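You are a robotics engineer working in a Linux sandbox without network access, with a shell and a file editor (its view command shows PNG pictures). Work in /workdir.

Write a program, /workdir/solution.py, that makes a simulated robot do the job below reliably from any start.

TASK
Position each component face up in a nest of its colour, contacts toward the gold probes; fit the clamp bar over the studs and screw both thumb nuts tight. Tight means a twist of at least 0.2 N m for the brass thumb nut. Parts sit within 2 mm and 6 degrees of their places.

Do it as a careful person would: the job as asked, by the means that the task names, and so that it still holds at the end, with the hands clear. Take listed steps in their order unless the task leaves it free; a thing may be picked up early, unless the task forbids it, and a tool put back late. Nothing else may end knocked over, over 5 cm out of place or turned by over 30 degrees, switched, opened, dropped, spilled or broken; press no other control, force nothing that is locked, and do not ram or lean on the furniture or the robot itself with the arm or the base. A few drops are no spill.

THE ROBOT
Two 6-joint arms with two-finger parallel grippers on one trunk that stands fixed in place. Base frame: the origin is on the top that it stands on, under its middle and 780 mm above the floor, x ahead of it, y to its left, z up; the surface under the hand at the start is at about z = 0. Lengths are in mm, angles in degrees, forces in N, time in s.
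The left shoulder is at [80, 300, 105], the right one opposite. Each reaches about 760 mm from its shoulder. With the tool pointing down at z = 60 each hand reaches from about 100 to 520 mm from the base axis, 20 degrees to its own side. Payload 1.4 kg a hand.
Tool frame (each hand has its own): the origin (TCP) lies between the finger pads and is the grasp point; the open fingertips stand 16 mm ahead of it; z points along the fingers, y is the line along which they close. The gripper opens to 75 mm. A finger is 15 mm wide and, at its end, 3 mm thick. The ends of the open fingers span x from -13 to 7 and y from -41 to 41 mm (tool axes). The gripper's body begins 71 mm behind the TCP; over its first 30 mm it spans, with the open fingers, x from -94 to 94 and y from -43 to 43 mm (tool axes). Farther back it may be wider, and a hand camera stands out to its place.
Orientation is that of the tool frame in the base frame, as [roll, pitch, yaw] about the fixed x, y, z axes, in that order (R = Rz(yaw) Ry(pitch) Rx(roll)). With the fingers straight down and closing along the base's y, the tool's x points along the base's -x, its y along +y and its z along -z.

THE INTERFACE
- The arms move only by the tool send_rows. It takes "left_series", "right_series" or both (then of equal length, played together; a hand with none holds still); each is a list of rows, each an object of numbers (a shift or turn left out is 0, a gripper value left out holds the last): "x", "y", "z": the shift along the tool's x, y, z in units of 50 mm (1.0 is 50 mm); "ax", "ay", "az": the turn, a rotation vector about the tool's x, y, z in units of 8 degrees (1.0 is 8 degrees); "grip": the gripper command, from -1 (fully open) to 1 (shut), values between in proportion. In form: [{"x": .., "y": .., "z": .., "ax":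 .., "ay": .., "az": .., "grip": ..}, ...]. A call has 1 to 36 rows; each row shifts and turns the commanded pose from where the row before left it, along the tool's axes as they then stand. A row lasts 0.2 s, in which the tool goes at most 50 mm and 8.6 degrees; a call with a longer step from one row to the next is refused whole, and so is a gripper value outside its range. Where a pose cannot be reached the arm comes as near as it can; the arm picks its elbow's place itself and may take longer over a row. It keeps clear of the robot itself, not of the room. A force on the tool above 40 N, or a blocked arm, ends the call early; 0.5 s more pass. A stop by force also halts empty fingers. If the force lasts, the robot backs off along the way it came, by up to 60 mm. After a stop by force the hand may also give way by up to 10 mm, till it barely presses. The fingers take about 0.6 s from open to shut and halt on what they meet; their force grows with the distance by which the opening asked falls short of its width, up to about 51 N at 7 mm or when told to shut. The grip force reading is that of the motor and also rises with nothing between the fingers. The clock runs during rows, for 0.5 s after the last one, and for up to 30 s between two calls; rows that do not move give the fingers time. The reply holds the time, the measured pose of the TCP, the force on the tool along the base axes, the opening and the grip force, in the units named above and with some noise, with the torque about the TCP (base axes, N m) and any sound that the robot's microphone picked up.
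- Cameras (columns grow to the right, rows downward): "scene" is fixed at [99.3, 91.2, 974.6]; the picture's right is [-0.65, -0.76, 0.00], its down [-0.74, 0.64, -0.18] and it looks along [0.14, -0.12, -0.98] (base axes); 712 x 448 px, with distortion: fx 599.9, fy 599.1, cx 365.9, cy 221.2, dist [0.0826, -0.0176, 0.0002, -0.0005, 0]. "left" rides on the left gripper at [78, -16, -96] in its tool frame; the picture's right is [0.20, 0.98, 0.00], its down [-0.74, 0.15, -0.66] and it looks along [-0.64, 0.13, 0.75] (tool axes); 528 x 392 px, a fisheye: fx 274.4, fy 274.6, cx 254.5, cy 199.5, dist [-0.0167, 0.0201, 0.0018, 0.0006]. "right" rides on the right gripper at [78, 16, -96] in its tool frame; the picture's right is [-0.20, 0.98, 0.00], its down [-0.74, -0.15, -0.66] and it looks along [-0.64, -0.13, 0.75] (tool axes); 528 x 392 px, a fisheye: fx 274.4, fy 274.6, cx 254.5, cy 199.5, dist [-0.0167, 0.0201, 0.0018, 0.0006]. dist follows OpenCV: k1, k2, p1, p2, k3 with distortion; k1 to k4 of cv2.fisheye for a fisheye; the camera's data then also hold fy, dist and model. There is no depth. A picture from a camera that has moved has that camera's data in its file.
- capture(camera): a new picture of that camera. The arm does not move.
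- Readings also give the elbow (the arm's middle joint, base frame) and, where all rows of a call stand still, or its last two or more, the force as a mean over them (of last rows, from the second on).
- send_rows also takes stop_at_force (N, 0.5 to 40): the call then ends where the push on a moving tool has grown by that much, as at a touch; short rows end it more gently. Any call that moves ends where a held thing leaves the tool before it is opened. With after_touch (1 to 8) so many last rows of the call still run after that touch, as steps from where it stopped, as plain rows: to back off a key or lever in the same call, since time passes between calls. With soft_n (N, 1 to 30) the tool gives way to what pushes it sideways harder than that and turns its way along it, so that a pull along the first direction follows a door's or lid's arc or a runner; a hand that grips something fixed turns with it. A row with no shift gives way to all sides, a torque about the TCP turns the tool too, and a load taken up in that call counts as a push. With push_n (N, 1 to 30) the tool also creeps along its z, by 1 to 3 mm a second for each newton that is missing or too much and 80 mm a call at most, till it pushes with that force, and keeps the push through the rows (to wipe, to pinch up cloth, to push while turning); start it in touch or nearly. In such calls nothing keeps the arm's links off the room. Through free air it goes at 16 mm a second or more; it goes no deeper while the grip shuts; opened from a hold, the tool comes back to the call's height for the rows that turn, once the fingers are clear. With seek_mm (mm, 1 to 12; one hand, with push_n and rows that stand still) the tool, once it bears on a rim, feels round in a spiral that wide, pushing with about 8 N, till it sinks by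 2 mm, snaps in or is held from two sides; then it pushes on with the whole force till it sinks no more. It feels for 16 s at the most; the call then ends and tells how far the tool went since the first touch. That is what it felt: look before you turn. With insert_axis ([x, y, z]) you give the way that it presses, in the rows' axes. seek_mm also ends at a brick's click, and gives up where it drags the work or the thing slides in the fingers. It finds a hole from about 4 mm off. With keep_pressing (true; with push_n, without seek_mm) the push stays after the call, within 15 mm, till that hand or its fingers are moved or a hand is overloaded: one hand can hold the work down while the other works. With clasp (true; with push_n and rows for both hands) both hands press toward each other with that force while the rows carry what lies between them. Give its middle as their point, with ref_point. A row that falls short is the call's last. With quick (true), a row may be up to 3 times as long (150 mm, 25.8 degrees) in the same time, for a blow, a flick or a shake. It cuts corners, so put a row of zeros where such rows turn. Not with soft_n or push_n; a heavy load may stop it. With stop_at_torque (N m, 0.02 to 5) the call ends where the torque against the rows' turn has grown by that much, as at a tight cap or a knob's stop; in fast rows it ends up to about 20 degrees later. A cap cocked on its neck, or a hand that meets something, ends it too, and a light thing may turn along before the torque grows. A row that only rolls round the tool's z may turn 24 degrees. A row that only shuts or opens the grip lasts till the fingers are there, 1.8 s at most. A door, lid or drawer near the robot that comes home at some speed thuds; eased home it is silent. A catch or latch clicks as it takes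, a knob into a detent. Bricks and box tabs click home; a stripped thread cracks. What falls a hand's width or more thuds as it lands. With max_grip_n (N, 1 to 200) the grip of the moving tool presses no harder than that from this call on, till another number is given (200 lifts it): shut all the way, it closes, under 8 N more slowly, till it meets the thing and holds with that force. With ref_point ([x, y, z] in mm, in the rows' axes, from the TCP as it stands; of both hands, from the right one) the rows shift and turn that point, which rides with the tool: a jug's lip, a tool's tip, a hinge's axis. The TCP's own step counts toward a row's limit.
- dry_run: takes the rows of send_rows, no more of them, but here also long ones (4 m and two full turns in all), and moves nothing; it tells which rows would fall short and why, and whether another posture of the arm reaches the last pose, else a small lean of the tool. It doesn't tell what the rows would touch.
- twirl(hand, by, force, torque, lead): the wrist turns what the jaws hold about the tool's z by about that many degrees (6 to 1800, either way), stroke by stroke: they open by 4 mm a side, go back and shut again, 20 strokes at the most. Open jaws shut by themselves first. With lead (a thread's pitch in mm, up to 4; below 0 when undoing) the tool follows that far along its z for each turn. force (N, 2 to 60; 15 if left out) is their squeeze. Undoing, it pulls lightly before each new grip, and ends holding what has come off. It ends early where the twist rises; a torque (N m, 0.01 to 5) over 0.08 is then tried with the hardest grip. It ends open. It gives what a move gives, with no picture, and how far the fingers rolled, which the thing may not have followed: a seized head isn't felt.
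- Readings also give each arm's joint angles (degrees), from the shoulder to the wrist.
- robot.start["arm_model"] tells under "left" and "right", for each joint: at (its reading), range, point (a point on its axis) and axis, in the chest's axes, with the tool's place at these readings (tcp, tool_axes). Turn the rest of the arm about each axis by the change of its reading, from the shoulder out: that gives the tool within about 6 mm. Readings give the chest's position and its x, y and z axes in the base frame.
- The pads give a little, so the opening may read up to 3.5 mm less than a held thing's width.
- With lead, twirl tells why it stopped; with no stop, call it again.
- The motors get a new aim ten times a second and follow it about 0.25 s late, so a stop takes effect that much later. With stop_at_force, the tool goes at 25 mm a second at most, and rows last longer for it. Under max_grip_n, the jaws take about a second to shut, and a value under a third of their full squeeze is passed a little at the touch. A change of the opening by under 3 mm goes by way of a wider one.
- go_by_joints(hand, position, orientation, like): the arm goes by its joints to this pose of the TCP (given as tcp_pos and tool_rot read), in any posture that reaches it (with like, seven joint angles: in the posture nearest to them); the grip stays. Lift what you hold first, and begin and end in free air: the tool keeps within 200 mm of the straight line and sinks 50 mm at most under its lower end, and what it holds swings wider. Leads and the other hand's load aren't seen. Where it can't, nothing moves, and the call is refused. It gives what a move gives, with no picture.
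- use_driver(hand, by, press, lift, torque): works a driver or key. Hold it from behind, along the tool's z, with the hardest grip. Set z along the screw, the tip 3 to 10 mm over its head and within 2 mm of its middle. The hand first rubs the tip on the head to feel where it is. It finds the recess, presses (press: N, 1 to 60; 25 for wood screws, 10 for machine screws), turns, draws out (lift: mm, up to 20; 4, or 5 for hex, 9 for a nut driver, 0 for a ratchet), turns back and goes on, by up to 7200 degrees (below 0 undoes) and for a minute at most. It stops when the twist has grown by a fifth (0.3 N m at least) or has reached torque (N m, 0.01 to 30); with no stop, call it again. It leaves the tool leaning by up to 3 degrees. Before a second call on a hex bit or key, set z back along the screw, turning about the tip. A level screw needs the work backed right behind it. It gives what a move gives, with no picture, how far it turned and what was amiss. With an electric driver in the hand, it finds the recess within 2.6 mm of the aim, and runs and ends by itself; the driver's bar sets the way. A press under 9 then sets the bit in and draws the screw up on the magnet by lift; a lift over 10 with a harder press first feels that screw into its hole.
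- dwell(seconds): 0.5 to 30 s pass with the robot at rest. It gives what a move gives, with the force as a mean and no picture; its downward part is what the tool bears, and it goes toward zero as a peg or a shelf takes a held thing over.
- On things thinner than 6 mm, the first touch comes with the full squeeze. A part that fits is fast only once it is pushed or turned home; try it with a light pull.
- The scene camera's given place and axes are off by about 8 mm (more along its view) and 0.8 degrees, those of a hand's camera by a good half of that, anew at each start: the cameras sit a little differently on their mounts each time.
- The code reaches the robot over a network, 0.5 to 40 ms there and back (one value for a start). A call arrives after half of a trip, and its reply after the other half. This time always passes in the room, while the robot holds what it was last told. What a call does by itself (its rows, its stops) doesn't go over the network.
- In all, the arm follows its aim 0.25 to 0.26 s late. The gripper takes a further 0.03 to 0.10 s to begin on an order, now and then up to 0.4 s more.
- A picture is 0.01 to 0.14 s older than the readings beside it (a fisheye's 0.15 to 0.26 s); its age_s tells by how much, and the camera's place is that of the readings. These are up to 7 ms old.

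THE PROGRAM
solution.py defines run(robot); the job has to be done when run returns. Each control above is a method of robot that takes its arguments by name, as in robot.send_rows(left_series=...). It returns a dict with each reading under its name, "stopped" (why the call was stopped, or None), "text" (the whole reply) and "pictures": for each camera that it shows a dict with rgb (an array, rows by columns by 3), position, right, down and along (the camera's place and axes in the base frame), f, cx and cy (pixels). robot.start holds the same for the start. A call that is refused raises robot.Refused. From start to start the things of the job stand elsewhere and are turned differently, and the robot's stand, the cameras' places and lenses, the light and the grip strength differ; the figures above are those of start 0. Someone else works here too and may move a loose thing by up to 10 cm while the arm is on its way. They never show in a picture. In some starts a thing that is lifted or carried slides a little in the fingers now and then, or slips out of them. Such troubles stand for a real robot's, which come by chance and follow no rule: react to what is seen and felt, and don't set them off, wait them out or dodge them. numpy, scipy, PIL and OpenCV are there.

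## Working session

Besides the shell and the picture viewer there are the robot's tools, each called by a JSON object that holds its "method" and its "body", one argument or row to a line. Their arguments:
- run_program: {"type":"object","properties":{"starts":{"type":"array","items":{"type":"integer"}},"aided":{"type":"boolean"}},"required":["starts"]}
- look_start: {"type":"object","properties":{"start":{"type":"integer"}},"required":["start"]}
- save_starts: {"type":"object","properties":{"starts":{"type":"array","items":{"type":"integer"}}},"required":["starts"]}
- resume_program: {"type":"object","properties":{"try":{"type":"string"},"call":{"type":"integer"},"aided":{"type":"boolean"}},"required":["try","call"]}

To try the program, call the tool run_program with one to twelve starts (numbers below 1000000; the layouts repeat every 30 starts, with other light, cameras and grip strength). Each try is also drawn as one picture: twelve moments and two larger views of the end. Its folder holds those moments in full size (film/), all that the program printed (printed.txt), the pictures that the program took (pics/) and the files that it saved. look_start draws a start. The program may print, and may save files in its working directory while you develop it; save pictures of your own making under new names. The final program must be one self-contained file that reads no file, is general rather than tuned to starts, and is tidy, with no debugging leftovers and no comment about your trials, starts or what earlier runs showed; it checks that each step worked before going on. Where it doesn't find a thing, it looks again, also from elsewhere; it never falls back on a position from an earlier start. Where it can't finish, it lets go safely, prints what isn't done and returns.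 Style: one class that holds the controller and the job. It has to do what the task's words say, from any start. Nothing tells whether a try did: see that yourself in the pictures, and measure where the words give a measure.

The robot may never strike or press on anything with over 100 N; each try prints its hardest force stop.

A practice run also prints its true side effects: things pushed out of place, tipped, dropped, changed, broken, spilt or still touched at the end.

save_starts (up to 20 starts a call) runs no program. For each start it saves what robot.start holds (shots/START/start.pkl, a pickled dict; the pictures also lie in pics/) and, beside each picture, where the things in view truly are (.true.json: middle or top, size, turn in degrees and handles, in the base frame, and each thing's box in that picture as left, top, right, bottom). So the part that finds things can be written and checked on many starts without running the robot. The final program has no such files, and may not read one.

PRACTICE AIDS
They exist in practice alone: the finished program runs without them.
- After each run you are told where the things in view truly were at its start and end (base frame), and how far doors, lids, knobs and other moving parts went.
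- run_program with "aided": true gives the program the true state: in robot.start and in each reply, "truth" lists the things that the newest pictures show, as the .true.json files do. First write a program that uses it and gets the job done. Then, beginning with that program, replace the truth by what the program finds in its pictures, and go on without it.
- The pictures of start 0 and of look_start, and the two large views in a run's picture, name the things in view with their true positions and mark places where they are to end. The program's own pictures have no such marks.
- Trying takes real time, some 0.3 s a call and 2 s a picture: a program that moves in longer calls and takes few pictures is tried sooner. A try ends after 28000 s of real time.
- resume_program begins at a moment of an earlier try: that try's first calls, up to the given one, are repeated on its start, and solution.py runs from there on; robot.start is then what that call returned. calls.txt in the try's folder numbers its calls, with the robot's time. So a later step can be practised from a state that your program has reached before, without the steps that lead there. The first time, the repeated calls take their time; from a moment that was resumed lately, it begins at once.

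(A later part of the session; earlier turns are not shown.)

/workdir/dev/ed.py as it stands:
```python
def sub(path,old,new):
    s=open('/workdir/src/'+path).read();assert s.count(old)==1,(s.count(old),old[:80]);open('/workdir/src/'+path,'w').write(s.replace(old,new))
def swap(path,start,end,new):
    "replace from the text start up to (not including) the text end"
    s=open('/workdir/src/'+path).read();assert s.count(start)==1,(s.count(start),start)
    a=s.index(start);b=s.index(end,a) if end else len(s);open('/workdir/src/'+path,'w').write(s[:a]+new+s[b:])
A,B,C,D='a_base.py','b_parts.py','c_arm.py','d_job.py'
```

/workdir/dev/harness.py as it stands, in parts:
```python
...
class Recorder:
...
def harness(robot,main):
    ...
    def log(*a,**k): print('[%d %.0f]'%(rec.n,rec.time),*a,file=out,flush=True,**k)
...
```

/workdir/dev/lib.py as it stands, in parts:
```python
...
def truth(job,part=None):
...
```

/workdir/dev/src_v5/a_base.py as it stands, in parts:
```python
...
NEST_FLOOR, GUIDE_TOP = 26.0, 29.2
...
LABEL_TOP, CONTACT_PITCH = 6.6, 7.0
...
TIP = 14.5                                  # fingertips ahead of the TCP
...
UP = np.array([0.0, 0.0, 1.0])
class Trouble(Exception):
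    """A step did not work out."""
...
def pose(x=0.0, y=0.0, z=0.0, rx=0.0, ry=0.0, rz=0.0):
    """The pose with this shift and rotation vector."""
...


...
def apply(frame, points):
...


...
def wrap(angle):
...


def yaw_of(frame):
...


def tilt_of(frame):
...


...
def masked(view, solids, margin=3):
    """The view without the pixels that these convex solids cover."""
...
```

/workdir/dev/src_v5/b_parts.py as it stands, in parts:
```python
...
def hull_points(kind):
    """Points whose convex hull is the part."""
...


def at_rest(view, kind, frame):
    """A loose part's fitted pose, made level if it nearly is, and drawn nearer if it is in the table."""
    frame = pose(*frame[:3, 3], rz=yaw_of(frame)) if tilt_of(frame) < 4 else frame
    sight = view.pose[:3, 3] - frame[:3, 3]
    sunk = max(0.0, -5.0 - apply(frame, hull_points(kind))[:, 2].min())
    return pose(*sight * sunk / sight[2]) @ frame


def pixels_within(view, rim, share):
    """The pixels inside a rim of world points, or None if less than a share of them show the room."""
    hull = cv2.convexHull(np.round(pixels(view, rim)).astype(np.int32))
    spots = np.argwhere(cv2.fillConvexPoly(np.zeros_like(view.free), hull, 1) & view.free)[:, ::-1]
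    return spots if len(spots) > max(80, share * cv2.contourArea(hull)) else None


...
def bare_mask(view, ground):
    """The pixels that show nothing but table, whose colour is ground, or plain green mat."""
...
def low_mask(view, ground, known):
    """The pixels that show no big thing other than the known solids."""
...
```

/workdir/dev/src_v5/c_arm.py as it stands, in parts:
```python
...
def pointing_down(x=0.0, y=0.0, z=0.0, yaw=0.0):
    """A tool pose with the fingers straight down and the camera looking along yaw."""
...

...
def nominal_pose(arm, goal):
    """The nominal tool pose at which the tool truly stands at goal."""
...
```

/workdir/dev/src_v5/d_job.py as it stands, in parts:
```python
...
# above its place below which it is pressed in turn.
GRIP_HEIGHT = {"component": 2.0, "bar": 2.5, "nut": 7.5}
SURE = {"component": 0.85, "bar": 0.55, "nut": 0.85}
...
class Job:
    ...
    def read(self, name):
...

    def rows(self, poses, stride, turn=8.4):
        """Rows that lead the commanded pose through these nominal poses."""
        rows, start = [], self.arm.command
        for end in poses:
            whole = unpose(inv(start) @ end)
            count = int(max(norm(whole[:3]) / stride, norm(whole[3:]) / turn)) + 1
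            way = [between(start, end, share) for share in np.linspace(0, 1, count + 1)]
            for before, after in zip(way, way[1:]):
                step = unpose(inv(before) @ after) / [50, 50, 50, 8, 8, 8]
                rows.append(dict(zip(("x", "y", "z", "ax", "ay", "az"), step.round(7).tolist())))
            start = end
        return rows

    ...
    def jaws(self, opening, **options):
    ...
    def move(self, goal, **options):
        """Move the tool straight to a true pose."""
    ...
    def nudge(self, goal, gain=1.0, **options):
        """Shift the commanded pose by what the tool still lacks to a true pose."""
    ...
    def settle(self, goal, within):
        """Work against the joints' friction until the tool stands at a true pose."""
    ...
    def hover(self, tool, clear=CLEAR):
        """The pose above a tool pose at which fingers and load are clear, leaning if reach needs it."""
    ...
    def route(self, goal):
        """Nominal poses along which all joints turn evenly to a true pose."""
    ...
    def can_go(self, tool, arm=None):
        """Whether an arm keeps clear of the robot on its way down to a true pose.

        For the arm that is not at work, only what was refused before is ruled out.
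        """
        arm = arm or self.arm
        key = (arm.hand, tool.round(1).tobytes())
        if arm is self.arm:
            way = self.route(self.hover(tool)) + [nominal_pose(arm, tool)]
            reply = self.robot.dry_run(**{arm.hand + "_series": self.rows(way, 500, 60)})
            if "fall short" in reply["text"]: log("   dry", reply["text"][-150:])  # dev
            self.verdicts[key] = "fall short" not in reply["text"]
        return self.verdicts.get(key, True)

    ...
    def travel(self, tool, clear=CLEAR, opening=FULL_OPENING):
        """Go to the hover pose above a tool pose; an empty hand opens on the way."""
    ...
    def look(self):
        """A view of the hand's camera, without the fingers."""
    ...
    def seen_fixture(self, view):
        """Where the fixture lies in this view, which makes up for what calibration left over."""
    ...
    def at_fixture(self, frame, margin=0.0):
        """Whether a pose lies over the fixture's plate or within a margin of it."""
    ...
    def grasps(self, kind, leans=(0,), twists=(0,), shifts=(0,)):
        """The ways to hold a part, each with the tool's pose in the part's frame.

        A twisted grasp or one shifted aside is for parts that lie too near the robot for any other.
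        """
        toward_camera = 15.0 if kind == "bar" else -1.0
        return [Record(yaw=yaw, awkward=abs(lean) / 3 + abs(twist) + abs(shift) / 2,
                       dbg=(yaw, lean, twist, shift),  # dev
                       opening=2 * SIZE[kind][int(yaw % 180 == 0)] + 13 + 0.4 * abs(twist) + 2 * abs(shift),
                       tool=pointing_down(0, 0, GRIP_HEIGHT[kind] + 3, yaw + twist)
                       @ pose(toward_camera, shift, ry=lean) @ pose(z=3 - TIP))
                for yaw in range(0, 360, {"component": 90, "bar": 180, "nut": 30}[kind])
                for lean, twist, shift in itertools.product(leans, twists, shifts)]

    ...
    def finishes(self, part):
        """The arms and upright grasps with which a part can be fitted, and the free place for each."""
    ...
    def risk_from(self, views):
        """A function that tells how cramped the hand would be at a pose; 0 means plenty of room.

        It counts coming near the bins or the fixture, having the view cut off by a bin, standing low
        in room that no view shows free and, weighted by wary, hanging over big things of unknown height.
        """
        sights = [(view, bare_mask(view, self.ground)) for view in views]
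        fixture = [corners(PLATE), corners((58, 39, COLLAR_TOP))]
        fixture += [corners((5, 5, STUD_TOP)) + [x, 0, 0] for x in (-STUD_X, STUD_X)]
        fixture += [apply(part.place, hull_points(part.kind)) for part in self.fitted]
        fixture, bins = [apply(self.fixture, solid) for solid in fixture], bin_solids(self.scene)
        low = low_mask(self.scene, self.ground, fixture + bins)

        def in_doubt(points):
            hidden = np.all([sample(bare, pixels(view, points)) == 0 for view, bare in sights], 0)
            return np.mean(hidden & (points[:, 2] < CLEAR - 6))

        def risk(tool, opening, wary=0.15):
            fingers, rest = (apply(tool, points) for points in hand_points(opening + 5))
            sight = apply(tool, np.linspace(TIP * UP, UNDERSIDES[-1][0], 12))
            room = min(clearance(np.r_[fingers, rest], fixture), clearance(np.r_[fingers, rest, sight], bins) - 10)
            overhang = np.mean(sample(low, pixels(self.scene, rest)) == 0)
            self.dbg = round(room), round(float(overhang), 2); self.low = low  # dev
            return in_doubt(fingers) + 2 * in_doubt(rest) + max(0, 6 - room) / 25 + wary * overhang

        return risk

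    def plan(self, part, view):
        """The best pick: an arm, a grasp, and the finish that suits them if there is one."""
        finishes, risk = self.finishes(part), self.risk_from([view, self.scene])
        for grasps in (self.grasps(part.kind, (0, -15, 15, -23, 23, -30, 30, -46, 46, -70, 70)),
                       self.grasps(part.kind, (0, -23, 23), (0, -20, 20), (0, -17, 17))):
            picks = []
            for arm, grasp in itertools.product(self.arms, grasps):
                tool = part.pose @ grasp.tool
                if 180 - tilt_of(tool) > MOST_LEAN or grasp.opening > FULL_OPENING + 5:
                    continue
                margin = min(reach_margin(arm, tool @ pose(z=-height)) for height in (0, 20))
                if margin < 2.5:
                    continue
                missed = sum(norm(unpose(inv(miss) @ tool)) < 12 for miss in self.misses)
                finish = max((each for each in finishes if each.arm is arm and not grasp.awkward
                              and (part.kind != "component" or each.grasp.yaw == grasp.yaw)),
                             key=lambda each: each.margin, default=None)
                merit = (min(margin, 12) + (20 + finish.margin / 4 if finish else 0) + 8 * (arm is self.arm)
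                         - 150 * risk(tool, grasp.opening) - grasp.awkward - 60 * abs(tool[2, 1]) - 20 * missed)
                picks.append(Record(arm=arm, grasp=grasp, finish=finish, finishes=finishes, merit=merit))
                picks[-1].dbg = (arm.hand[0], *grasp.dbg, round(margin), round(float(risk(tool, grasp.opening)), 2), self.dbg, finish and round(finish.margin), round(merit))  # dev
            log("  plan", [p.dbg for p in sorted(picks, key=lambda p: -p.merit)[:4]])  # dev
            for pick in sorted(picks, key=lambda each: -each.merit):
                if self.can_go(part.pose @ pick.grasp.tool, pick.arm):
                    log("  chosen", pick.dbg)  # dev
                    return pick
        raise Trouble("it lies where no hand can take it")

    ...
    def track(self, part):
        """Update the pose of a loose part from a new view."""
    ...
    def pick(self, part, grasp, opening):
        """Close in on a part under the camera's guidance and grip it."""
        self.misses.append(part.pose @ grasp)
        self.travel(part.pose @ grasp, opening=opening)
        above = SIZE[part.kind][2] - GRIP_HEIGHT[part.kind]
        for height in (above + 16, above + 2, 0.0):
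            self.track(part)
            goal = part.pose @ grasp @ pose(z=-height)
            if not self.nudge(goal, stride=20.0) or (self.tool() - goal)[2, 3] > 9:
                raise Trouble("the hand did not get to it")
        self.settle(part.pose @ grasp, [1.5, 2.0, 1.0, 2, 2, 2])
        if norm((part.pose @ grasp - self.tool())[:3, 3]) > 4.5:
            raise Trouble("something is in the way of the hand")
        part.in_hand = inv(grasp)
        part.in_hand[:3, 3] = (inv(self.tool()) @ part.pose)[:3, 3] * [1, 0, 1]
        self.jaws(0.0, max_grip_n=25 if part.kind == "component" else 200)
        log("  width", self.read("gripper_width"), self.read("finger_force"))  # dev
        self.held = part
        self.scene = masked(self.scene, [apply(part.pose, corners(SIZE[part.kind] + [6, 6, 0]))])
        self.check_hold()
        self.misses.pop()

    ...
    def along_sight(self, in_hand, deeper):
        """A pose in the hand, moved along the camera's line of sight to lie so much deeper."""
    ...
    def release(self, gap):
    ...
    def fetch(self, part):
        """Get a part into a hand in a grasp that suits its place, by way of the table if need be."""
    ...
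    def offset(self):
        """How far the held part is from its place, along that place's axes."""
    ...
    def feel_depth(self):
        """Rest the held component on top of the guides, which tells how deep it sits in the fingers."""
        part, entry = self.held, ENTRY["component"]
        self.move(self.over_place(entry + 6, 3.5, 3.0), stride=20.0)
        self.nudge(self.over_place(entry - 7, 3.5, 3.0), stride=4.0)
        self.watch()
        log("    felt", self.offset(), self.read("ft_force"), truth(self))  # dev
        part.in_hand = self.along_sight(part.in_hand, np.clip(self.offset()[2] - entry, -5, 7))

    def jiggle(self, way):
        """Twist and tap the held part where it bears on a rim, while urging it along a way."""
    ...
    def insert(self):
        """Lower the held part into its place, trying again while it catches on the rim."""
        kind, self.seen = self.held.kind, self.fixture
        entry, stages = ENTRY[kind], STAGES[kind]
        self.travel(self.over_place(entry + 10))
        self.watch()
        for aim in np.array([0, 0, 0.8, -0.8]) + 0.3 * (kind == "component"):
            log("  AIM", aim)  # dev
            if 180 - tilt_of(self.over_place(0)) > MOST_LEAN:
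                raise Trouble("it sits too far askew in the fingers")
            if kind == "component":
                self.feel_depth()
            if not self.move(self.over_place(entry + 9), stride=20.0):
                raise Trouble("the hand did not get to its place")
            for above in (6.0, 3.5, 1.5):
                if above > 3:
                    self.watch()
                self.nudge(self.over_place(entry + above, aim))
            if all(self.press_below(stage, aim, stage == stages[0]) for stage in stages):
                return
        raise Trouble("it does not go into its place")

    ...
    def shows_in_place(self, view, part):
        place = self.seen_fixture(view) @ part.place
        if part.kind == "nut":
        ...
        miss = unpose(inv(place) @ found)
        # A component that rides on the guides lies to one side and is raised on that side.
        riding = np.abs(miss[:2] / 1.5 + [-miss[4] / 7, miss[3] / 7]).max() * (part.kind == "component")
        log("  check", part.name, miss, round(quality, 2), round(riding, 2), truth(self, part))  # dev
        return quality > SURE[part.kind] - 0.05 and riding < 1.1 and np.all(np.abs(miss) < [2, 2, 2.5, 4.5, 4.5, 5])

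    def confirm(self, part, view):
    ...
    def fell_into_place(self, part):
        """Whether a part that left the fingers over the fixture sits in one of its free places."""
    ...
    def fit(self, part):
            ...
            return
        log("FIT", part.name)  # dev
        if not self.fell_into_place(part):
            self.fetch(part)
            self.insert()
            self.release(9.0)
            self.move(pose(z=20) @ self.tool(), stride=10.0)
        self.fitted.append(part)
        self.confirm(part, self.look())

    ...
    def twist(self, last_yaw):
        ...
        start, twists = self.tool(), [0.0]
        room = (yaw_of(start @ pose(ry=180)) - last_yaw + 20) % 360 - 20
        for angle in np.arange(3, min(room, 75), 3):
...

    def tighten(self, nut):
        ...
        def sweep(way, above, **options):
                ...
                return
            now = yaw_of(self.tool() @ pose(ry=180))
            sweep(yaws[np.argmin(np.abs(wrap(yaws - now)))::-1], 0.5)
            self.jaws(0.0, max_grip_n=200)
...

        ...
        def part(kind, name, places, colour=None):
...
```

```bash
cd /workdir/dev && cat > e30.py <<'EOF'
from ed import *
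swap(B,'def at_rest(','def pixels_within','''def at_rest(view, kind, frame):
    """A loose part's fitted pose, made level if it nearly is, and drawn nearer if it is in the table.

    So is any component, whose label looks a little smaller than it is.
    """
    frame = pose(*frame[:3, 3], rz=yaw_of(frame)) if tilt_of(frame) < 4 else frame
    sight = view.pose[:3, 3] - frame[:3, 3]
    sunk = max(2.2 * (kind == "component"), -5.0 - apply(frame, hull_points(kind))[:, 2].min())
    return pose(*sight * sunk / sight[2]) @ frame


''')
sub(D,'GRIP_HEIGHT = {"component": 2.0,','GRIP_HEIGHT = {"component": 0.7,')
sub(D,'toward_camera = 15.0 if kind == "bar" else -1.0','toward_camera = 15.0 if kind == "bar" else 0.0')
sub(D,'''            self.track(part)
            goal = part.pose @ grasp @ pose(z=-height)
            if not self.nudge(goal, stride=20.0) or (self.tool() - goal)[2, 3] > 9:
                raise Trouble("the hand did not get to it")
        self.settle(part.pose @ grasp, [1.5, 2.0, 1.0, 2, 2, 2])
        if norm((part.pose @ grasp - self.tool())[:3, 3]) > 4.5:
''','''            self.track(part)
            goal = part.pose @ grasp @ pose(z=-height)
            if self.at_fixture(goal) and part.pose[2, 3] > NEST_FLOOR - 3:
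                goal[2, 3] = max(goal[2, 3], GUIDE_TOP + TIP + 1)
            if not self.nudge(goal, stride=20.0) or (self.tool() - goal)[2, 3] > 9:
                raise Trouble("the hand did not get to it")
        self.settle(goal, [0.8, 2.0, 0.9, 2, 2, 2])
        if norm((goal - self.tool())[:3, 3]) > 4.5:
''')
sub(D,'for aim in np.array([0, 0, 0.8, -0.8]) + 0.3 * (kind == "component"):','for aim in (0, 0, 0.8, -0.8):')
sub(D,'''        part.in_hand = self.along_sight(part.in_hand, np.clip(self.offset()[2] - entry, -5, 7))
''','''        part.in_hand = self.along_sight(part.in_hand, np.clip(self.offset()[2] - entry, -5, 7))
        log("    held", part.in_hand[:3, 3] - TIP * UP)  # dev
''')
sub(D,'''        # A component that rides on the guides lies to one side and is raised on that side.
        riding = np.abs(miss[:2] / 1.5 + [-miss[4] / 7, miss[3] / 7]).max() * (part.kind == "component")
        log("  check", part.name, miss, round(quality, 2), round(riding, 2), truth(self, part))  # dev
        return quality > SURE[part.kind] - 0.05 and riding < 1.1 and np.all(np.abs(miss) < [2, 2, 2.5, 4.5, 4.5, 5])
''','''        log("  check", part.name, miss, round(quality, 2), truth(self, part))  # dev
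        return quality > SURE[part.kind] - 0.05 and np.all(np.abs(miss) < [2.2, 2.2, 2.5, 5, 5, 5.5])

    def lies_flat(self, part):
        """Whether the fingertips, pressed on a component, find it down in its nest and not on the guides."""
        if part.kind != "component":
            return True
        tool = pointing_down(*apply(self.fixture @ part.place, (LABEL_TOP + TIP) * UP), self.yaw())
        self.travel(tool, GUIDE_TOP + 18, 10.0)
        self.nudge(pose(z=-6) @ tool, stride=5.0)
        tips = apply(inv(self.seen_fixture(self.look()) @ part.place) @ self.tool(), TIP * UP)
        log("  touch", tips, self.read("ft_force"), truth(self, part))  # dev
        self.move(pose(z=15) @ tool, stride=10.0)
        self.jaws(45.0)
        return abs(tips[2] - LABEL_TOP) < 1.2
''')
sub(D,'''        if not self.fell_into_place(part):
            self.fetch(part)
            self.insert()
            self.release(9.0)
            self.move(pose(z=20) @ self.tool(), stride=10.0)
''','''        if not (self.fell_into_place(part) and self.lies_flat(part)):
            self.fetch(part)
            self.insert()
            self.release(9.0)
            self.move(pose(z=20) @ self.tool(), stride=10.0)
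            if not self.lies_flat(part):
                raise Trouble("it does not lie flat")
''')
sub(D,'''    def rows(self, poses''','''    def yaw(self):
        return yaw_of(self.tool() @ pose(ry=180))

    def rows(self, poses''')
sub(D,'''            now = yaw_of(self.tool() @ pose(ry=180))
            sweep(yaws[np.argmin(np.abs(wrap(yaws - now)))::-1], 0.5)''','''            sweep(yaws[np.argmin(np.abs(wrap(yaws - self.yaw())))::-1], 0.5)''')
sub(D,'room = (yaw_of(start @ pose(ry=180)) - last_yaw','room = (self.yaw() - last_yaw')
EOF
python3 e30.py; cat drops.py; cat ins; cat sm; cat > comp.py <<'EOF'
import sys
sys.path.insert(0,'/workdir/dev')
from harness import *
class Exp(lib.Job):
    def steps(s): return super().steps()[:7]
def run(robot): harness(robot,lambda r:Exp(r).run())
EOF
cp comp.py ../solution.py
```

```text
import sys
sys.path.insert(0,'/workdir/dev')
from harness import *
import random
def dropper(chance,most,only_components=False):
    "practice hook: lets go of the held part now and then, in free air"
    class Dropper(lib.Job):
        count={}
        def play(s,poses,stride=30.0,opening=None,**options):
            p=s.held
            if p and opening is None and not getattr(s,'busy',False) and stride>5 and len(poses)!=14:
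                z=[(lib.true_pose(lib.posture(s.arm,f),s.arm.errors)@p.in_hand)[2,3] for f in (s.arm.command,poses[-1])]
                if min(z)>30 and s.count.get(p.kind,0)<most[p.kind] and random.random()<chance[p.kind]*(2.5 if len(poses)>2 else 1):
                    s.count[p.kind]=s.count.get(p.kind,0)+1;s.busy=True
                    k=random.randrange(len(poses)//2,len(poses));way=[s.arm.command]+list(poses)
                    super().play(way[1:k+1]+[lib.between(way[k],way[k+1],random.random())],stride)
                    lib.log('DROP',p.name,lib.unpose(lib.inv(s.fixture)@s.tool()@p.in_hand)[:3].round())
                    s.jaws(2*lib.SIZE[p.kind][1]+6);s.jaws(0.0);s.busy=False
                    lib.log('  fell',[(t['centre'],t['tilt']) for t in s.reading.get('truth',[]) if p.name in t['name']])
                    return False
            return super().play(poses,stride,opening,**options)
        def steps(s):
            return super().steps()[:7 if only_components else None]
    return lambda robot:Dropper(robot).run()
#!/bin/sh
for d in "$@"; do echo "== $d"; grep -E "FIT|felt|  at |chosen|check |AIM" /workdir/runs/$d/out.txt | python3 -c "
import sys,re
for l in sys.stdin:
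    n=l[1:].split()[0];v=re.findall(r'\[([-\d. e,]+)\]',l[6:]);T=l.split('T')[-1].strip().split(' ')[0]
    f=lambda s,k=3:' '.join('%.1f'%float(x) for x in s.split()[:k])
    if 'chosen' in l: g=l.split('(')[1][1]+l.split(',')[1].strip()
    elif 'AIM' in l: print('\n'+n,g,end=' ')
    elif 'felt' in l: print('F',f(v[0]),T,end=' | ')
    elif ' at ' in l: print(f(v[0]),T,end=' | ')
    elif 'check' in l: print('r'+l.split(' T')[0].split()[-1],end=' ')
"; echo; done
#!/bin/sh
# sm RUN... : one line per part
for r in "$@"; do for d in /workdir/runs/$r*; do echo "== $(basename $d)"; grep -E "DROP|FIT|TROUBLE|STOP|JIGGLE|chosen|AIM|  spot|real|Error|SYNC|twist" $d/out.txt | sed -E 's/^\[([0-9]+) [0-9]+\] +(FIT|TROUBLE|STOP)/\1 \2/; s/^\[[0-9]+ [0-9]+\] +//; s/; the commanded.*//; s/stopped in row//; s/component//; s/SYNC.*/S/; s/AIM .*/A/; s/JIGGLE/J/; s/chosen \((.*), \(.*/\1/; s/[ ,]+/ /g; s/spot \[ ?([-0-9]+)\. ([-0-9]+)\..*/spot \1 \2/; s/TROUBLE (seating a [a-z]+|tightening a thumb nut|fitting the clamp bar)/!!/' | tr -d "'" | awk '/FIT/ {printf "\n"} {printf "%s|", $0}'; echo; done; done
```

{"method": "run_program", "body": {
  "starts": [15,18],
  "aided": true
}}

```text
start 15: the program ran to its end; ended at 391 s after 356 calls; force stops 0; side effects: none; picture: runs/028_start15/film.png
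truly, at the start (base frame, mm): test fixture middle [285.0, -18.0, 28.0], turned -90.0 degrees; red component middle [212.0, 138.0, 7.0], turned -66.0 degrees; blue component middle [277.0, 276.0, 7.0], turned 7.0 degrees; yellow component middle [227.0, 242.0, 7.0], turned -104.0 degrees; blue component middle [392.0, 32.0, 3.0], turned 66.0 degrees; yellow component middle [334.0, 104.0, 7.0], turned 59.0 degrees; red component middle [320.0, 156.0, 7.0], turned 36.0 degrees; clamp bar middle [390.0, 198.0, 9.0], turned -90.0 degrees; brass thumb nut middle [257.0, 147.0, 13.0], turned 84.0 degrees; brass thumb nut middle [337.0, 207.0, 13.0], turned 93.0 degrees; finished component middle [401.0, -325.0, 27.0], turned -90.0 degrees; finished component middle [358.0, -325.0, 27.0], turned -89.0 degrees; finished component middle [444.0, -324.0, 27.0], turned -90.0 degrees; finished component middle [401.0, -358.0, 27.0], turned -89.0 degrees; finished component middle [444.0, -357.0, 27.0], turned -89.0 degrees; finished component middle [401.0, -358.0, 10.0], turned -92.0 degrees
truly, at the end (base frame, mm): test fixture middle [285.0, -18.0, 28.0], turned -90.0 degrees; red component middle [307.0, -60.0, 29.0], turned -90.0 degrees; blue component middle [308.0, 24.0, 29.0], turned -91.0 degrees; yellow component middle [263.0, -60.0, 29.0], turned 90.0 degrees; blue component middle [262.0, -18.0, 29.0], turned 90.0 degrees; yellow component middle [307.0, -18.0, 29.0], turned -90.0 degrees; red component middle [263.0, 24.0, 29.0], turned 90.0 degrees; clamp bar middle [390.0, 198.0, 9.0], turned -90.0 degrees; brass thumb nut middle [257.0, 147.0, 13.0], turned 84.0 degrees; brass thumb nut middle [337.0, 207.0, 13.0], turned 93.0 degrees; hex key middle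 [225.0, -590.0, 3.0], turned -75.0 degrees; finished component middle [315.0, -391.0, 10.0], turned -89.0 degrees; reject bin middle [360.0, 490.0, 30.0], turned -90.0 degrees; upper front blister tray middle [337.0, -391.0, 26.0], turned -90.0 degrees; blister tray middle [337.0, -391.0, 9.0], turned -90.0 degrees; finished component middle [358.0, -391.0, 27.0], turned -88.0 degrees
truly, parts that move: first near bristle tuft turns from 0 (shut) to 50 (open) degrees: 0 at the start, 0 to 0 on the way, 0 at the end; first near bristle tips slides from 0 (shut) to 28 (open) mm: -0 at the start, -0 to -0 on the way, -0 at the end; second near bristle tuft turns from 0 (shut) to 50 (open) degrees: -0 at the start, -0 to -0 on the way, -0 at the end; first left bristle tuft turns from 0 (shut) to 50 (open) degrees: 0 at the start, 0 to 0 on the way, 0 at the end; first left bristle tips slides from 0 (shut) to 28 (open) mm: -0 at the start, -0 to -0 on the way, -0 at the end; second near bristle tips slides from 0 (shut) to 28 (open) mm: -0 at the start, -0 to -0 on the way, -0 at the end
Done.

start 18: the program ran to its end; ended at 384 s after 356 calls; force stops 0; side effects: none; picture: runs/028_start18/film.png
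truly, at the start (base frame, mm): test fixture middle [310.0, 48.0, 28.0], turned -4.0 degrees; red component middle [259.0, 237.0, 7.0], turned 27.0 degrees; blue component middle [217.0, 397.0, 3.0], turned -175.0 degrees; yellow component middle [284.0, 298.0, 7.0], turned -162.0 degrees; blue component middle [272.0, 190.0, 7.0], turned -102.0 degrees; yellow component middle [224.0, 307.0, 7.0], turned -70.0 degrees; red component middle [254.0, 353.0, 6.0], turned -18.0 degrees; clamp bar middle [390.0, 248.0, 9.0], turned -90.0 degrees; brass thumb nut middle [326.0, 230.0, 13.0], turned 81.0 degrees; brass thumb nut middle [330.0, 177.0, 13.0], turned 31.0 degrees; finished component middle [401.0, -308.0, 27.0], turned -89.0 degrees; finished component middle [401.0, -275.0, 27.0], turned -90.0 degrees; finished component middle [358.0, -275.0, 27.0], turned -89.0 degrees; finished component middle [444.0, -307.0, 27.0], turned -89.0 degrees; finished component middle [444.0, -274.0, 27.0], turned -90.0 degrees; finished component middle [358.0, -341.0, 27.0], turned -88.0 degrees
truly, at the end (base frame, mm): test fixture middle [310.0, 48.0, 28.0], turned -4.0 degrees; red component middle [267.0, 29.0, 29.0], turned 176.0 degrees; blue component middle [270.0, 74.0, 29.0], turned -4.0 degrees; yellow component middle [351.0, 23.0, 29.0], turned 176.0 degrees; blue component middle [309.0, 26.0, 29.0], turned 176.0 degrees; yellow component middle [312.0, 70.0, 29.0], turned -4.0 degrees; red component middle [354.0, 67.0, 29.0], turned -4.0 degrees; clamp bar middle [390.0, 248.0, 9.0], turned -90.0 degrees; brass thumb nut middle [326.0, 230.0, 13.0], turned 81.0 degrees; brass thumb nut middle [330.0, 177.0, 13.0], turned 31.0 degrees; hex key middle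 [225.0, -540.0, 3.0], turned -75.0 degrees; finished component middle [315.0, -341.0, 10.0], turned -89.0 degrees; upper front blister tray middle [337.0, -341.0, 26.0], turned -90.0 degrees; pliers middle [217.0, -731.0, 8.0], turned -86.0 degrees; blister tray middle [337.0, -341.0, 9.0], turned -90.0 degrees; reject bin middle [360.0, 540.0, 30.0], turned -90.0 degrees
truly, parts that move: first near bristle tuft turns from 0 (shut) to 50 (open) degrees: 0 at the start, 0 to 0 on the way, 0 at the end; first left bristle tuft turns from 0 (shut) to 50 (open) degrees: 0 at the start, 0 to 0 on the way, 0 at the end; parts scale tare button slides from 0 (shut) to 2 (open) mm: -0 at the start, -0 to -0 on the way, -0 at the end; first left bristle tips slides from 0 (shut) to 28 (open) mm: -0 at the start, -0 to -0 on the way, -0 at the end
Done.
```

```bash
cd /workdir && for r in 028_start15 028_start18; do echo $r; grep -E "FIT|felt|held|  at |touch|TROUBLE|STOP|check|JIG" runs/$r/out.txt | cut -c1-110; done
```

```text
028_start15
[5 9] FIT red component
[44 53]     felt [2.52 2.52 1.57] [1.2, 1.6, 4.1] T33/1
[44 53]     held [ 0.2  -0.15 -0.5 ]
[52 58]     at [-0.8  -0.15  0.24] [-0.1, -0.3, 2.6] T30/0
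[59 66]   touch [-2.06  0.21  6.14] [2.9, -2.0, 5.6] T29/0
[62 68]   check red component [-0.2  -0.56 -0.28 -0.64 -0.58 -1.23] 0.92 T29/0
[62 68] FIT yellow component
[106 125]     felt [4.21 1.87 2.36] [1.3, 1.3, 5.5] T32/1
[106 125]     held [-1.77 -0.01 -0.73]
[114 130]     at [-0.35  0.44  0.73] [3.9, 2.4, 3.6] T30/1
[120 137]   touch [0.5  1.99 6.38] [1.7, 1.7, 3.8] T29/0
[123 140]   check yellow component [-0.11  0.28 -0.37 -0.01 -0.56  0.17] 0.95 T29/0
[123 140] FIT yellow component
[176 204]     felt [1.46 0.97 3.51] [0.9, -2.1, 6.6] T31/0
[176 204]     held [-0.88 -0.17  0.04]
[184 209]     at [0.63 0.09 1.13] [0.8, -2.5, 4.4] T29/0
[190 216]   touch [ 0.93 -0.1   6.8 ] [-0.8, -0.7, 4.6] T29/0
[193 218]   check yellow component [-0.08 -0.27  0.28  0.58 -0.13 -0.3 ] 0.92 T29/0
[193 218] FIT blue component
[218 241]     felt [3.85 3.68 3.12] [1.7, -0.2, 4.7] T32/0
[218 241]     held [ 0.94 -0.12 -0.09]
[226 247]     at [-0.38 -0.49  1.98] [1.2, -2.0, 1.7] T31/1
[226 247]   JIGGLE
[228 251]     at [ 0.55 -0.11  0.3 ] [0.6, -0.7, 1.3] T29/1
[235 258]   touch [-0.75  0.23  6.33] [-1.2, 0.6, 3.2] T29/0
[238 261]   check blue component [ 0.4  -0.23 -0.03  1.   -0.08 -0.99] 0.93 T29/0
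[238 261] FIT blue component
[285 312]     felt [3.91 3.41 3.26] [1.9, -0.8, 5.2] T32/0
[285 312]     held [-0.01 -0.17  0.49]
[293 318]     at [-1.23 -0.88  2.11] [1.8, -1.1, 3.1] T31/0
[293 318]   JIGGLE
[295 321]     at [-0.41 -0.55  0.36] [3.1, -2.2, 3.6] T29/1
[302 329]   touch [ 1.33 -1.35  6.43] [0.5, -0.2, 4.0] T29/0
[305 331]   check blue component [-0.04 -0.18 -0.05  0.21 -0.96 -0.28] 0.88 T29/0
[305 331] FIT red component
[326 353]     felt [2.3  1.52 2.92] [-2.0, -0.1, 2.4] T33/1
[326 353]     held [2.03 0.05 0.27]
[334 359]     at [-0.61 -1.43  3.22] [1.9, -2.4, 4.2] T33/1
[334 359]   JIGGLE
[336 364]     at [-0.3  -0.51  1.59] [-1.4, 1.9, 1.0] T31/1
[336 364]   JIGGLE
[338 368]     at [-0.43 -0.35  0.22] [0.9, -1.5, 1.9] T30/0
[345 375]   touch [0.44 0.11 6.83] [-1.1, 1.7, 2.6] T29/0
[348 378]   check red component [-0.39 -0.05 -0.12 -0.63 -1.3   0.37] 0.91 T29/0
[351 382]   check red component [-0.38 -0.61 -0.46 -3.55 -0.37  0.17] 0.93 T29/0
[351 382]   check yellow component [ 0.02  0.32 -0.18 -0.47 -2.02  0.52] 0.94 T29/0
[351 382]   check yellow component [-0.  0.  0. -0.  0. -0.] 0.0 T29/0
[353 384]   check yellow component [-0.23 -0.79  0.06 -0.4  -1.05 -0.3 ] 0.93 T29/0
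[353 384]   check blue component [ 0.32 -0.53  0.34 -0.95  0.11  0.53] 0.95 T29/0
[353 384]   check blue component [-0.64  0.07  0.8   0.41 -0.24  0.43] 0.91 T29/0
[353 384]   check red component [-0.97  0.6   0.72 -1.27 -1.09  0.5 ] 0.92 T29/0
028_start18
[5 9] FIT red component
[73 81]     felt [3.61 2.81 3.  ] [0.1, -1.2, 4.2] T32/1
[73 81]     held [-1.82  0.09  0.15]
[81 87]     at [0.2  0.15 2.59] [2.0, -1.8, 4.5] T32/1
[81 87]   JIGGLE
[83 90]     at [-0.11  0.22  0.08] [0.7, -1.1, 2.3] T29/1
[90 98]   touch [ 0.26 -0.58  6.2 ] [-0.6, -1.9, 3.5] T29/0
[93 100]   check red component [-0.16  0.44  0.11  0.25  0.73 -0.41] 0.93 T29/0
[93 100] FIT yellow component
[118 127]     felt [-1.92  4.15  3.02] [1.9, -2.3, 5.8] T32/0
[118 127]     held [ 1.86 -0.35 -0.5 ]
[126 136]     at [-0.23 -0.85  2.14] [0.9, -1.3, 2.6] T31/0
[126 136]   JIGGLE
[128 139]     at [-0.95 -0.42  0.5 ] [1.6, -0.6, 2.4] T30/1
[134 147]   touch [-1.36 -0.48  6.24] [2.1, -3.5, 5.8] T29/0
[137 150]   check yellow component [-0.09 -0.23 -0.49 -0.36 -2.55 -0.81] 0.84 T29/0
[137 150] FIT yellow component
[185 201]     felt [3.46 2.33 2.09] [-0.1, -1.8, 4.0] T33/1
[185 201]     held [-0.21 -0.28 -0.11]
[193 207]     at [-0.3   0.12  0.09] [-0.4, 0.1, 4.1] T29/1
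[199 213]   touch [ 0.52 -0.45  6.25] [0.6, -1.2, 4.6] T29/0
[202 216]   check yellow component [-0.12 -0.37  0.1   0.1   1.45 -0.9 ] 0.92 T29/0
[202 216] FIT blue component
[226 240]     felt [2.55 4.59 3.14] [2.4, -2.1, 6.2] T32/0
[226 240]     held [ 1.18 -0.32  0.35]
[234 246]     at [ 1.56 -0.47  3.14] [1.6, -2.5, 5.0] T32/0
[234 246]   JIGGLE
[236 249]     at [-0.45  0.31  0.21] [-0.5, -0.6, 1.9] T29/0
[242 256]   touch [-0.44  1.88  6.3 ] [-0.4, -0.1, 3.7] T29/0
[245 259]   check blue component [ 0.45  0.35 -0.82  0.6  -2.71 -0.53] 0.89 T29/0
[245 259] FIT blue component
[269 287]     felt [2.93 2.66 3.45] [1.6, -2.0, 6.4] T33/1
[269 287]     held [-0.15  0.02  0.08]
[277 293]     at [-2.19 -1.85  3.01] [1.6, -1.9, 5.7] T32/2
[277 293]   JIGGLE
[279 296]     at [ 0.57 -0.4   0.48] [-0.9, 0.1, 3.6] T30/2
[286 304]   touch [1.7  0.25 6.18] [1.6, -1.2, 6.8] T29/0
[289 306]   check blue component [ 0.29 -0.28 -0.16  0.55  0.88 -0.25] 0.91 T29/0
[289 306] FIT red component
[331 355]     felt [3.02 4.63 1.36] [0.7, -1.0, 4.5] T32/1
[331 355]     held [ 1.36 -0.43 -0.26]
[339 361]     at [ 1.13 -0.17  3.4 ] [-1.0, 1.3, 4.7] T32/1
[339 361]   JIGGLE
[341 364]     at [-1.05 -0.06  0.44] [-0.5, -0.9, 2.0] T29/1
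[347 371]   touch [-1.34 -0.73  6.39] [-1.1, -0.4, 4.2] T29/0
[350 374]   check red component [-0.08  0.24 -0.69  0.8  -2.47 -0.12] 0.9 T29/0
[353 378]   check red component [-0.14  1.81  1.03  1.4  -0.01 -0.44] 0.94 T29/0
[353 378]   check yellow component [-0.56 -1.12  0.71 -0.97 -2.35 -1.06] 0.93 T29/0
[353 378]   check yellow component [ 0.06  0.81  1.19  2.24 -0.37  0.01] 0.93 T29/0
[353 378]   check blue component [ 0.12  0.1  -0.23 -0.75 -2.81 -0.43] 0.93 T29/0
[353 378]   check blue component [ 0.55  0.25  1.1   1.46 -0.46  0.07] 0.92 T29/0
[353 378]   check red component [-0.28 -0.02  0.2  -1.2  -3.36 -0.76] 0.94 T29/0
```

```bash
cd /workdir && cp -r src dev/src_v6 && grep -E "plan|chosen|dry|bins|TROUBLE|STOP|cand" runs/024_start7/out.txt | cut -c1-260 | awk '!/dry/ || (++n%12==1)' | head -30; python3 -c "
import cv2
im=cv2.imread('runs/024_start7/pics/'+sorted(f for f in __import__('os').listdir('runs/024_start7/pics') if f.endswith('scene.png'))[1]);cv2.imwrite('dev/v.png',cv2.resize(im,None,fx=1.8,fy=1.8,interpolation=cv2.INTER_CUBIC))"
```

```text
[5 9] bins [(array([221., 236.], dtype=float32), array([367., 338.], dtype=float32)), (array([217., 367.], dtype=float32), array([369., 464.], dtype=float32))]
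[25 36]    cand [ 206.41  128.52    3.12   -0.99    2.15 -148.1 ] 0.99
[29 36]   plan [('l', 0, 0, 0, 0, 24, 0.02, (30, 0.13), 19, 41), ('l', 180, 0, 0, 0, 31, 0.09, (13, 0.3), 17, 30), ('r', 180, 0, 0, 0, 6, 0.09, (13, 0.3), 20, 17), ('l', 0, 15, 0, 0, 33, 0.01, (48, 0.08), None, 13)]
[30 36]   chosen ('l', 0, 0, 0, 0, 24, 0.02, (30, 0.13), 19, 41)
[61 69]    cand [157.82 258.85   0.82   3.09   0.18  56.22] 0.99
[65 69]   plan [('l', 0, 0, 0, 0, 24, 0.02, (6, 0.02), 20, 42), ('l', 180, 0, 0, 0, 19, 0.05, (19, 0.05), 20, 38), ('l', 0, -15, 0, 0, 22, 0.0, (15, 0.01), None, 15), ('l', 270, -15, 0, 0, 20, 0.06, (17, 0.2), None, 7)]
[66 69]    dry 0 mm and 0.0 degrees; no clear posture reaches the last pose from here; it does with the tool turned by [-13.0, 8.0, 0.0] degrees about the base axes)
[78 69]    dry 0 mm and 0.0 degrees; no clear posture reaches the last pose from here; it does with the tool turned by [-12.0, 7.0, 6.0] degrees about the base axes)
[79 69]   chosen ('l', 0, 15, 0, 0, 23, 1.41, (-18, 0.04), None, -196)
[85 77] TROUBLE seating a yellow component the hand did not get to it
[90 86] bins [(array([222., 236.], dtype=float32), array([367., 338.], dtype=float32)), (array([216., 366.], dtype=float32), array([369., 464.], dtype=float32))]
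[93 90]    cand [157.78 258.66   1.13   3.21  -0.37  56.26] 0.99
[93 90]    cand [157.8  258.66   1.09   3.19  -0.44  56.27] 0.99
[93 90]    cand [157.78 258.66   1.13   3.22  -0.36  56.26] 0.99
[97 90]   plan [('l', 180, 0, 0, 0, 19, 0.02, (14, 0.04), 20, 43), ('l', 0, -15, 0, 0, 22, 0.01, (9, 0.01), None, 14), ('l', 0, 0, 0, 0, 24, 0.27, (0, 0.03), 20, 5), ('l', 0, -23, 0, 0, 20, 0.05, (14, 0.02), None, 5)]
[109 90]    dry 0 mm and 0.0 degrees; no clear posture reaches the last pose from here; it does with the tool turned by [-3.0, 14.0, 2.0] degrees about the base axes)
[111 90]   chosen ('l', 0, 15, 0, 0, 23, 1.46, (-17, 0.05), None, -224)
[117 98] TROUBLE seating a yellow component the hand did not get to it
[121 107] bins [(array([221., 236.], dtype=float32), array([368., 338.], dtype=float32)), (array([217., 367.], dtype=float32), array([369., 464.], dtype=float32))]
[124 111]    cand [157.88 258.87   0.81   3.83  -1.41  56.43] 0.99
[124 111]    cand [157.9  258.87   0.76   3.8   -1.49  56.43] 0.99
[124 111]    cand [157.88 258.87   0.82   3.84  -1.39  56.43] 0.99
[128 111]   plan [('l', 180, 0, 0, 0, 19, 0.02, (14, 0.05), 20, 42), ('l', 0, -15, 0, 0, 22, 0.01, (9, 0.01), None, 14), ('l', 270, -15, 0, 0, 20, 0.07, (11, 0.2), None, 5), ('l', 0, -23, 0, 0, 20, 0.05, (14, 0.01), None, 4)]
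[139 111]    dry ort: row 5, 6, 7, 8, 9 (row 5: the arm would meet the robot's body; short by 2.0 mm and 5.0 degrees; no clear posture reaches the last pose from here)
[142 111]   chosen ('l', 0, 15, 0, 0, 23, 1.46, (-18, 0.06), None, -244)
[148 118] TROUBLE seating a yellow component the hand did not get to it
[152 127] bins [(array([221., 236.], dtype=float32), array([368., 338.], dtype=float32)), (array([216., 367.], dtype=float32), array([368., 464.], dtype=float32))]
[155 131]    cand [157.9  259.07   0.76   4.51  -1.27  56.28] 0.99
[155 131]    cand [157.88 259.07   0.81   4.55  -1.19  56.28] 0.99
[155 131]    cand [157.88 259.07   0.81   4.56  -1.17  56.28] 0.99
```

View /workdir/dev/v.png

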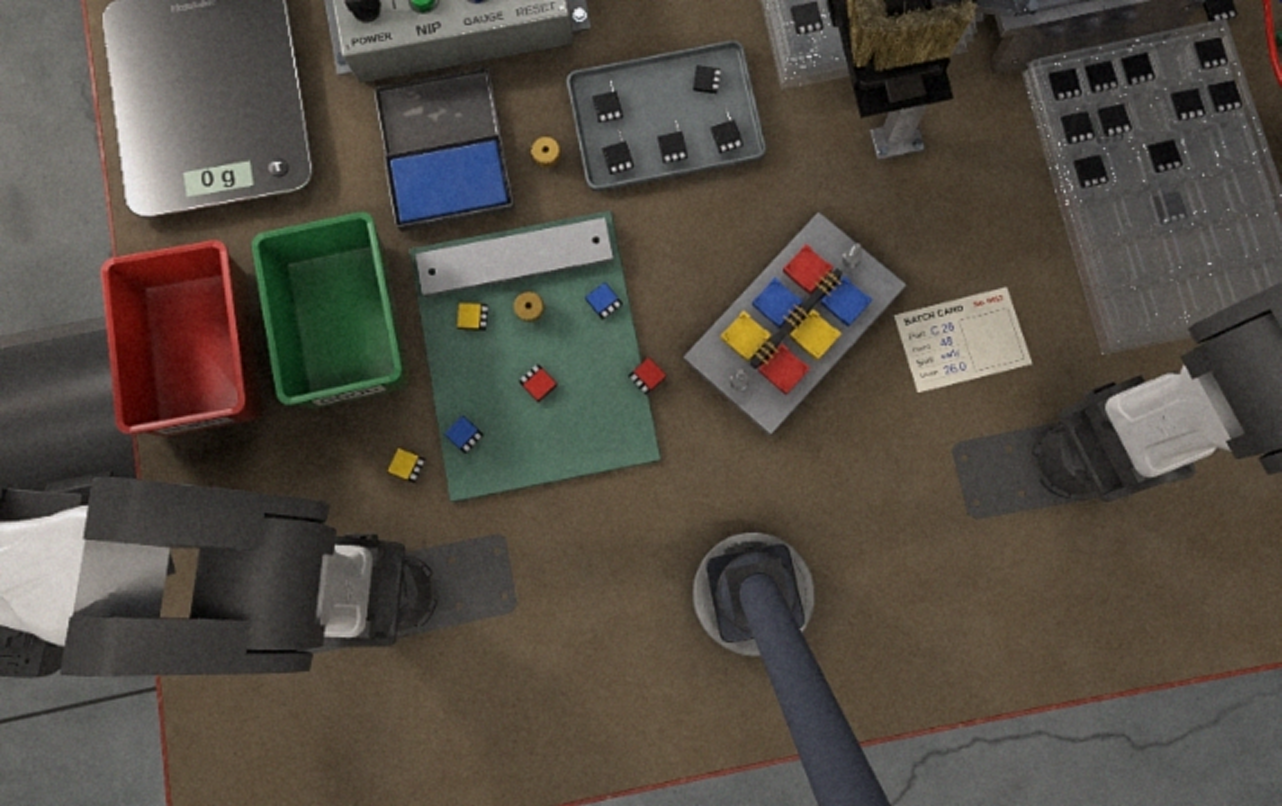

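```bash
cd /workdir/dev && cat > e31.py <<'EOF'
from ed import *
sub(D,'''            way = self.route(self.hover(tool)) + [nominal_pose(arm, tool)]
            reply = self.robot.dry_run(**{arm.hand + "_series": self.rows(way, 500, 60)})
            if "fall short" in reply["text"]: log("   dry", reply["text"][-150:])  # dev
            self.verdicts[key] = "fall short" not in reply["text"]
''','''            self.verdicts[key] = False
            with contextlib.suppress(Trouble):
                way = self.route(self.hover(tool)) + [nominal_pose(arm, tool)]
                reply = self.robot.dry_run(**{arm.hand + "_series": self.rows(way, 500, 60)})
                if "fall short" in reply["text"]: log("   dry", reply["text"][-150:])  # dev
                self.verdicts[key] = "fall short" not in reply["text"]
''')
sub(D,'''        sights = [(view, bare_mask(view, self.ground)) for view in views]
''','')
sub(D,'''        low = low_mask(self.scene, self.ground, fixture + bins)
''','''        low = low_mask(self.scene, self.ground, fixture + bins)
        sights = [(view, bare_mask(view, self.ground) | view.free - masked(view, fixture).free) for view in views]
''')
sub(D,'''        finishes, risk = self.finishes(part), self.risk_from([view, self.scene])
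        for grasps in (self.grasps(part.kind, (0, -15, 15, -23, 23, -30, 30, -46, 46, -70, 70)),
                       self.grasps(part.kind, (0, -23, 23), (0, -20, 20), (0, -17, 17))):
            picks = []
''','''        finishes, risk, picks = self.finishes(part), self.risk_from([view, self.scene]), []
        plain = self.grasps(part.kind, (0, -15, 15, -23, 23, -30, 30, -46, 46, -70, 70))
        awkward = self.grasps(part.kind, (0, -12, 12, -23, 23), (0, -18, 18, -33, 33), (0, -13, 13))
        for grasps, least_merit in ((plain, -40), (awkward, -np.inf)):
''')
sub(D,'''                if self.can_go(part.pose @ pick.grasp.tool, pick.arm):
''','''                if pick.merit > least_merit and self.can_go(part.pose @ pick.grasp.tool, pick.arm):
''')
EOF
python3 e31.py; cat > ../solution.py <<'EOF'
import sys
sys.path.insert(0,'/workdir/dev')
from harness import *
class Exp(lib.Job):
    def steps(s): return [t for t in super().steps()[:6] if 'yellow' in t[0]]
def run(robot): harness(robot,lambda r:Exp(r).run())
EOF
```

```text
(no output)
```

{"method": "run_program", "body": {
  "starts": [7],
  "aided": true
}}

```text
start 7: the program ran to its end; ended at 173 s after 174 calls; force stops 0; side effects: none; picture: runs/029_start7/film.png
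truly, at the start (base frame, mm): test fixture middle [228.0, -89.0, 28.0], turned 126.0 degrees; red component middle [207.0, 50.0, 7.0], turned -148.0 degrees; blue component middle [187.0, 221.0, 7.0], turned -54.0 degrees; yellow component middle [170.0, 276.0, 3.0], turned -33.0 degrees; blue component middle [284.0, 76.0, 7.0], turned -63.0 degrees; yellow component middle [293.0, 196.0, 7.0], turned -14.0 degrees; red component middle [220.0, 148.0, 7.0], turned 122.0 degrees; clamp bar middle [340.0, 148.0, 9.0], turned -90.0 degrees; brass thumb nut middle [435.0, 102.0, 9.0], turned 167.0 degrees; brass thumb nut middle [289.0, 143.0, 13.0], turned -24.0 degrees; finished component middle [308.0, -375.0, 27.0], turned -89.0 degrees; second near bristle tuft middle [414.0, -238.0, 115.0], turned to -0.0 degrees (shut 0.0, open 50.0); second near bristle tips middle [414.0, -238.0, 147.0], slid to -0.0 (shut 0.0, open 28.0); finished component middle [351.0, -375.0, 27.0], turned -90.0 degrees; parts scale tare button middle [464.0, 345.0, 19.0], slid to -0.0 (shut 0.0, open 2.0); good bin middle [310.0, 310.0, 30.0], turned -88.0 degrees
truly, at the end (base frame, mm): test fixture middle [228.0, -89.0, 28.0], turned 126.0 degrees; red component middle [207.0, 50.0, 7.0], turned -148.0 degrees; blue component middle [187.0, 221.0, 7.0], turned -54.0 degrees; yellow component middle [221.0, -42.0, 29.0], turned -54.0 degrees; blue component middle [284.0, 76.0, 7.0], turned -63.0 degrees; yellow component middle [210.0, -102.0, 29.0], turned 126.0 degrees; red component middle [220.0, 148.0, 7.0], turned 122.0 degrees; clamp bar middle [340.0, 148.0, 9.0], turned -90.0 degrees; brass thumb nut middle [435.0, 102.0, 9.0], turned 167.0 degrees; brass thumb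 nut middle [289.0, 143.0, 13.0], turned -24.0 degrees; hex key middle [175.0, -640.0, 3.0], turned -75.0 degrees; finished component middle [265.0, -441.0, 10.0], turned -89.0 degrees; upper front blister tray middle [287.0, -441.0, 26.0], turned -90.0 degrees; reject bin middle [310.0, 440.0, 30.0], turned -90.0 degrees; blister tray middle [287.0, -441.0, 9.0], turned -90.0 degrees; finished component middle [308.0, -441.0, 27.0], turned -88.0 degrees
truly, parts that move: second near bristle tuft turns from 0 (shut) to 50 (open) degrees: -0 at the start, -0 to -0 on the way, -0 at the end; second near bristle tips slides from 0 (shut) to 28 (open) mm: -0 at the start, -0 to -0 on the way, -0 at the end; parts scale tare button slides from 0 (shut) to 2 (open) mm: -0 at the start, -0 to -0 on the way, -0 at the end; first near bristle tuft turns from 0 (shut) to 50 (open) degrees: 0 at the start, 0 to 0 on the way, 0 at the end; first near bristle tips slides from 0 (shut) to 28 (open) mm: -0 at the start, -0 to -0 on the way, -0 at the end
Done.
```

```bash
cd /workdir && grep -E "FIT|plan|chosen|dry|TROUBLE|STOP|width|real" runs/029_start7/out.txt | cut -c1-260 | awk '!/dry/ || (++n%25==1)' | head -50
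```

```text
[5 9] FIT yellow component
[30 37]   plan [('l', 0, 0, 0, 0, 23, 0.05, (6, 0.02), 20, 34), ('l', 180, 0, 0, 0, 19, 0.06, (22, 0.04), 20, 32), ('l', 0, -15, 0, 0, 21, 0.01, (14, 0.0), None, 10), ('l', 270, -15, 0, 0, 21, 0.06, (17, 0.2), None, 2)]
[31 37]    dry 0 mm and 0.0 degrees; no clear posture reaches the last pose from here; it does with the tool turned by [-13.0, 8.0, 1.0] degrees about the base axes)
[38 37]   plan [('l', 0, 0, 0, 0, 23, 0.05, (6, 0.02), 20, 34), ('l', 0, 0, 0, 0, 23, 0.05, (6, 0.02), 20, 34), ('l', 180, 0, 0, 0, 19, 0.06, (22, 0.04), 20, 32), ('l', 180, 0, 0, 0, 19, 0.06, (22, 0.04), 20, 32)]
[56 37]    dry  mm and 0.0 degrees; no clear posture reaches the last pose from here; it does with the tool turned by [15.0, 25.0, -6.0] degrees about the base axes)
[65 37]   chosen ('l', 0, 0, -18, 0, 25, 0.07, (5, 0.02), None, -13)
[77 62]   width 23.0 25.3
[93 81]   plan [('l', 0, 0, 0, 0, 25, 0.03, (21, 0.2), 20, 41), ('l', 180, 0, 0, 0, 25, 0.07, (39, 0.43), 20, 34), ('r', 180, 0, 0, 0, 24, 0.07, (39, 0.43), 20, 26), ('l', 90, 0, 0, 0, 19, 0.05, (27, 0.28), None, 12)]
[94 81]   chosen ('l', 0, 0, 0, 0, 25, 0.03, (21, 0.2), 20, 41)
[103 91]   width 23.0 25.7
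[128 118] FIT yellow component
[134 124]   plan [('l', 180, 0, 0, 0, 31, 0.51, (5, 0.54), 17, -33), ('l', 270, 0, 0, 0, 30, 0.38, (7, 0.76), None, -37), ('l', 0, 0, 0, 0, 29, 0.57, (5, 0.45), 13, -41), ('l', 270, -15, 0, 0, 43, 0.39, (3, 0.64), None, -43)]
[135 124]   chosen ('l', 180, 0, 0, 0, 31, 0.51, (5, 0.54), 17, -33)
[144 133]   width 23.0 25.9
[174 173] real 196 cpu 27
```

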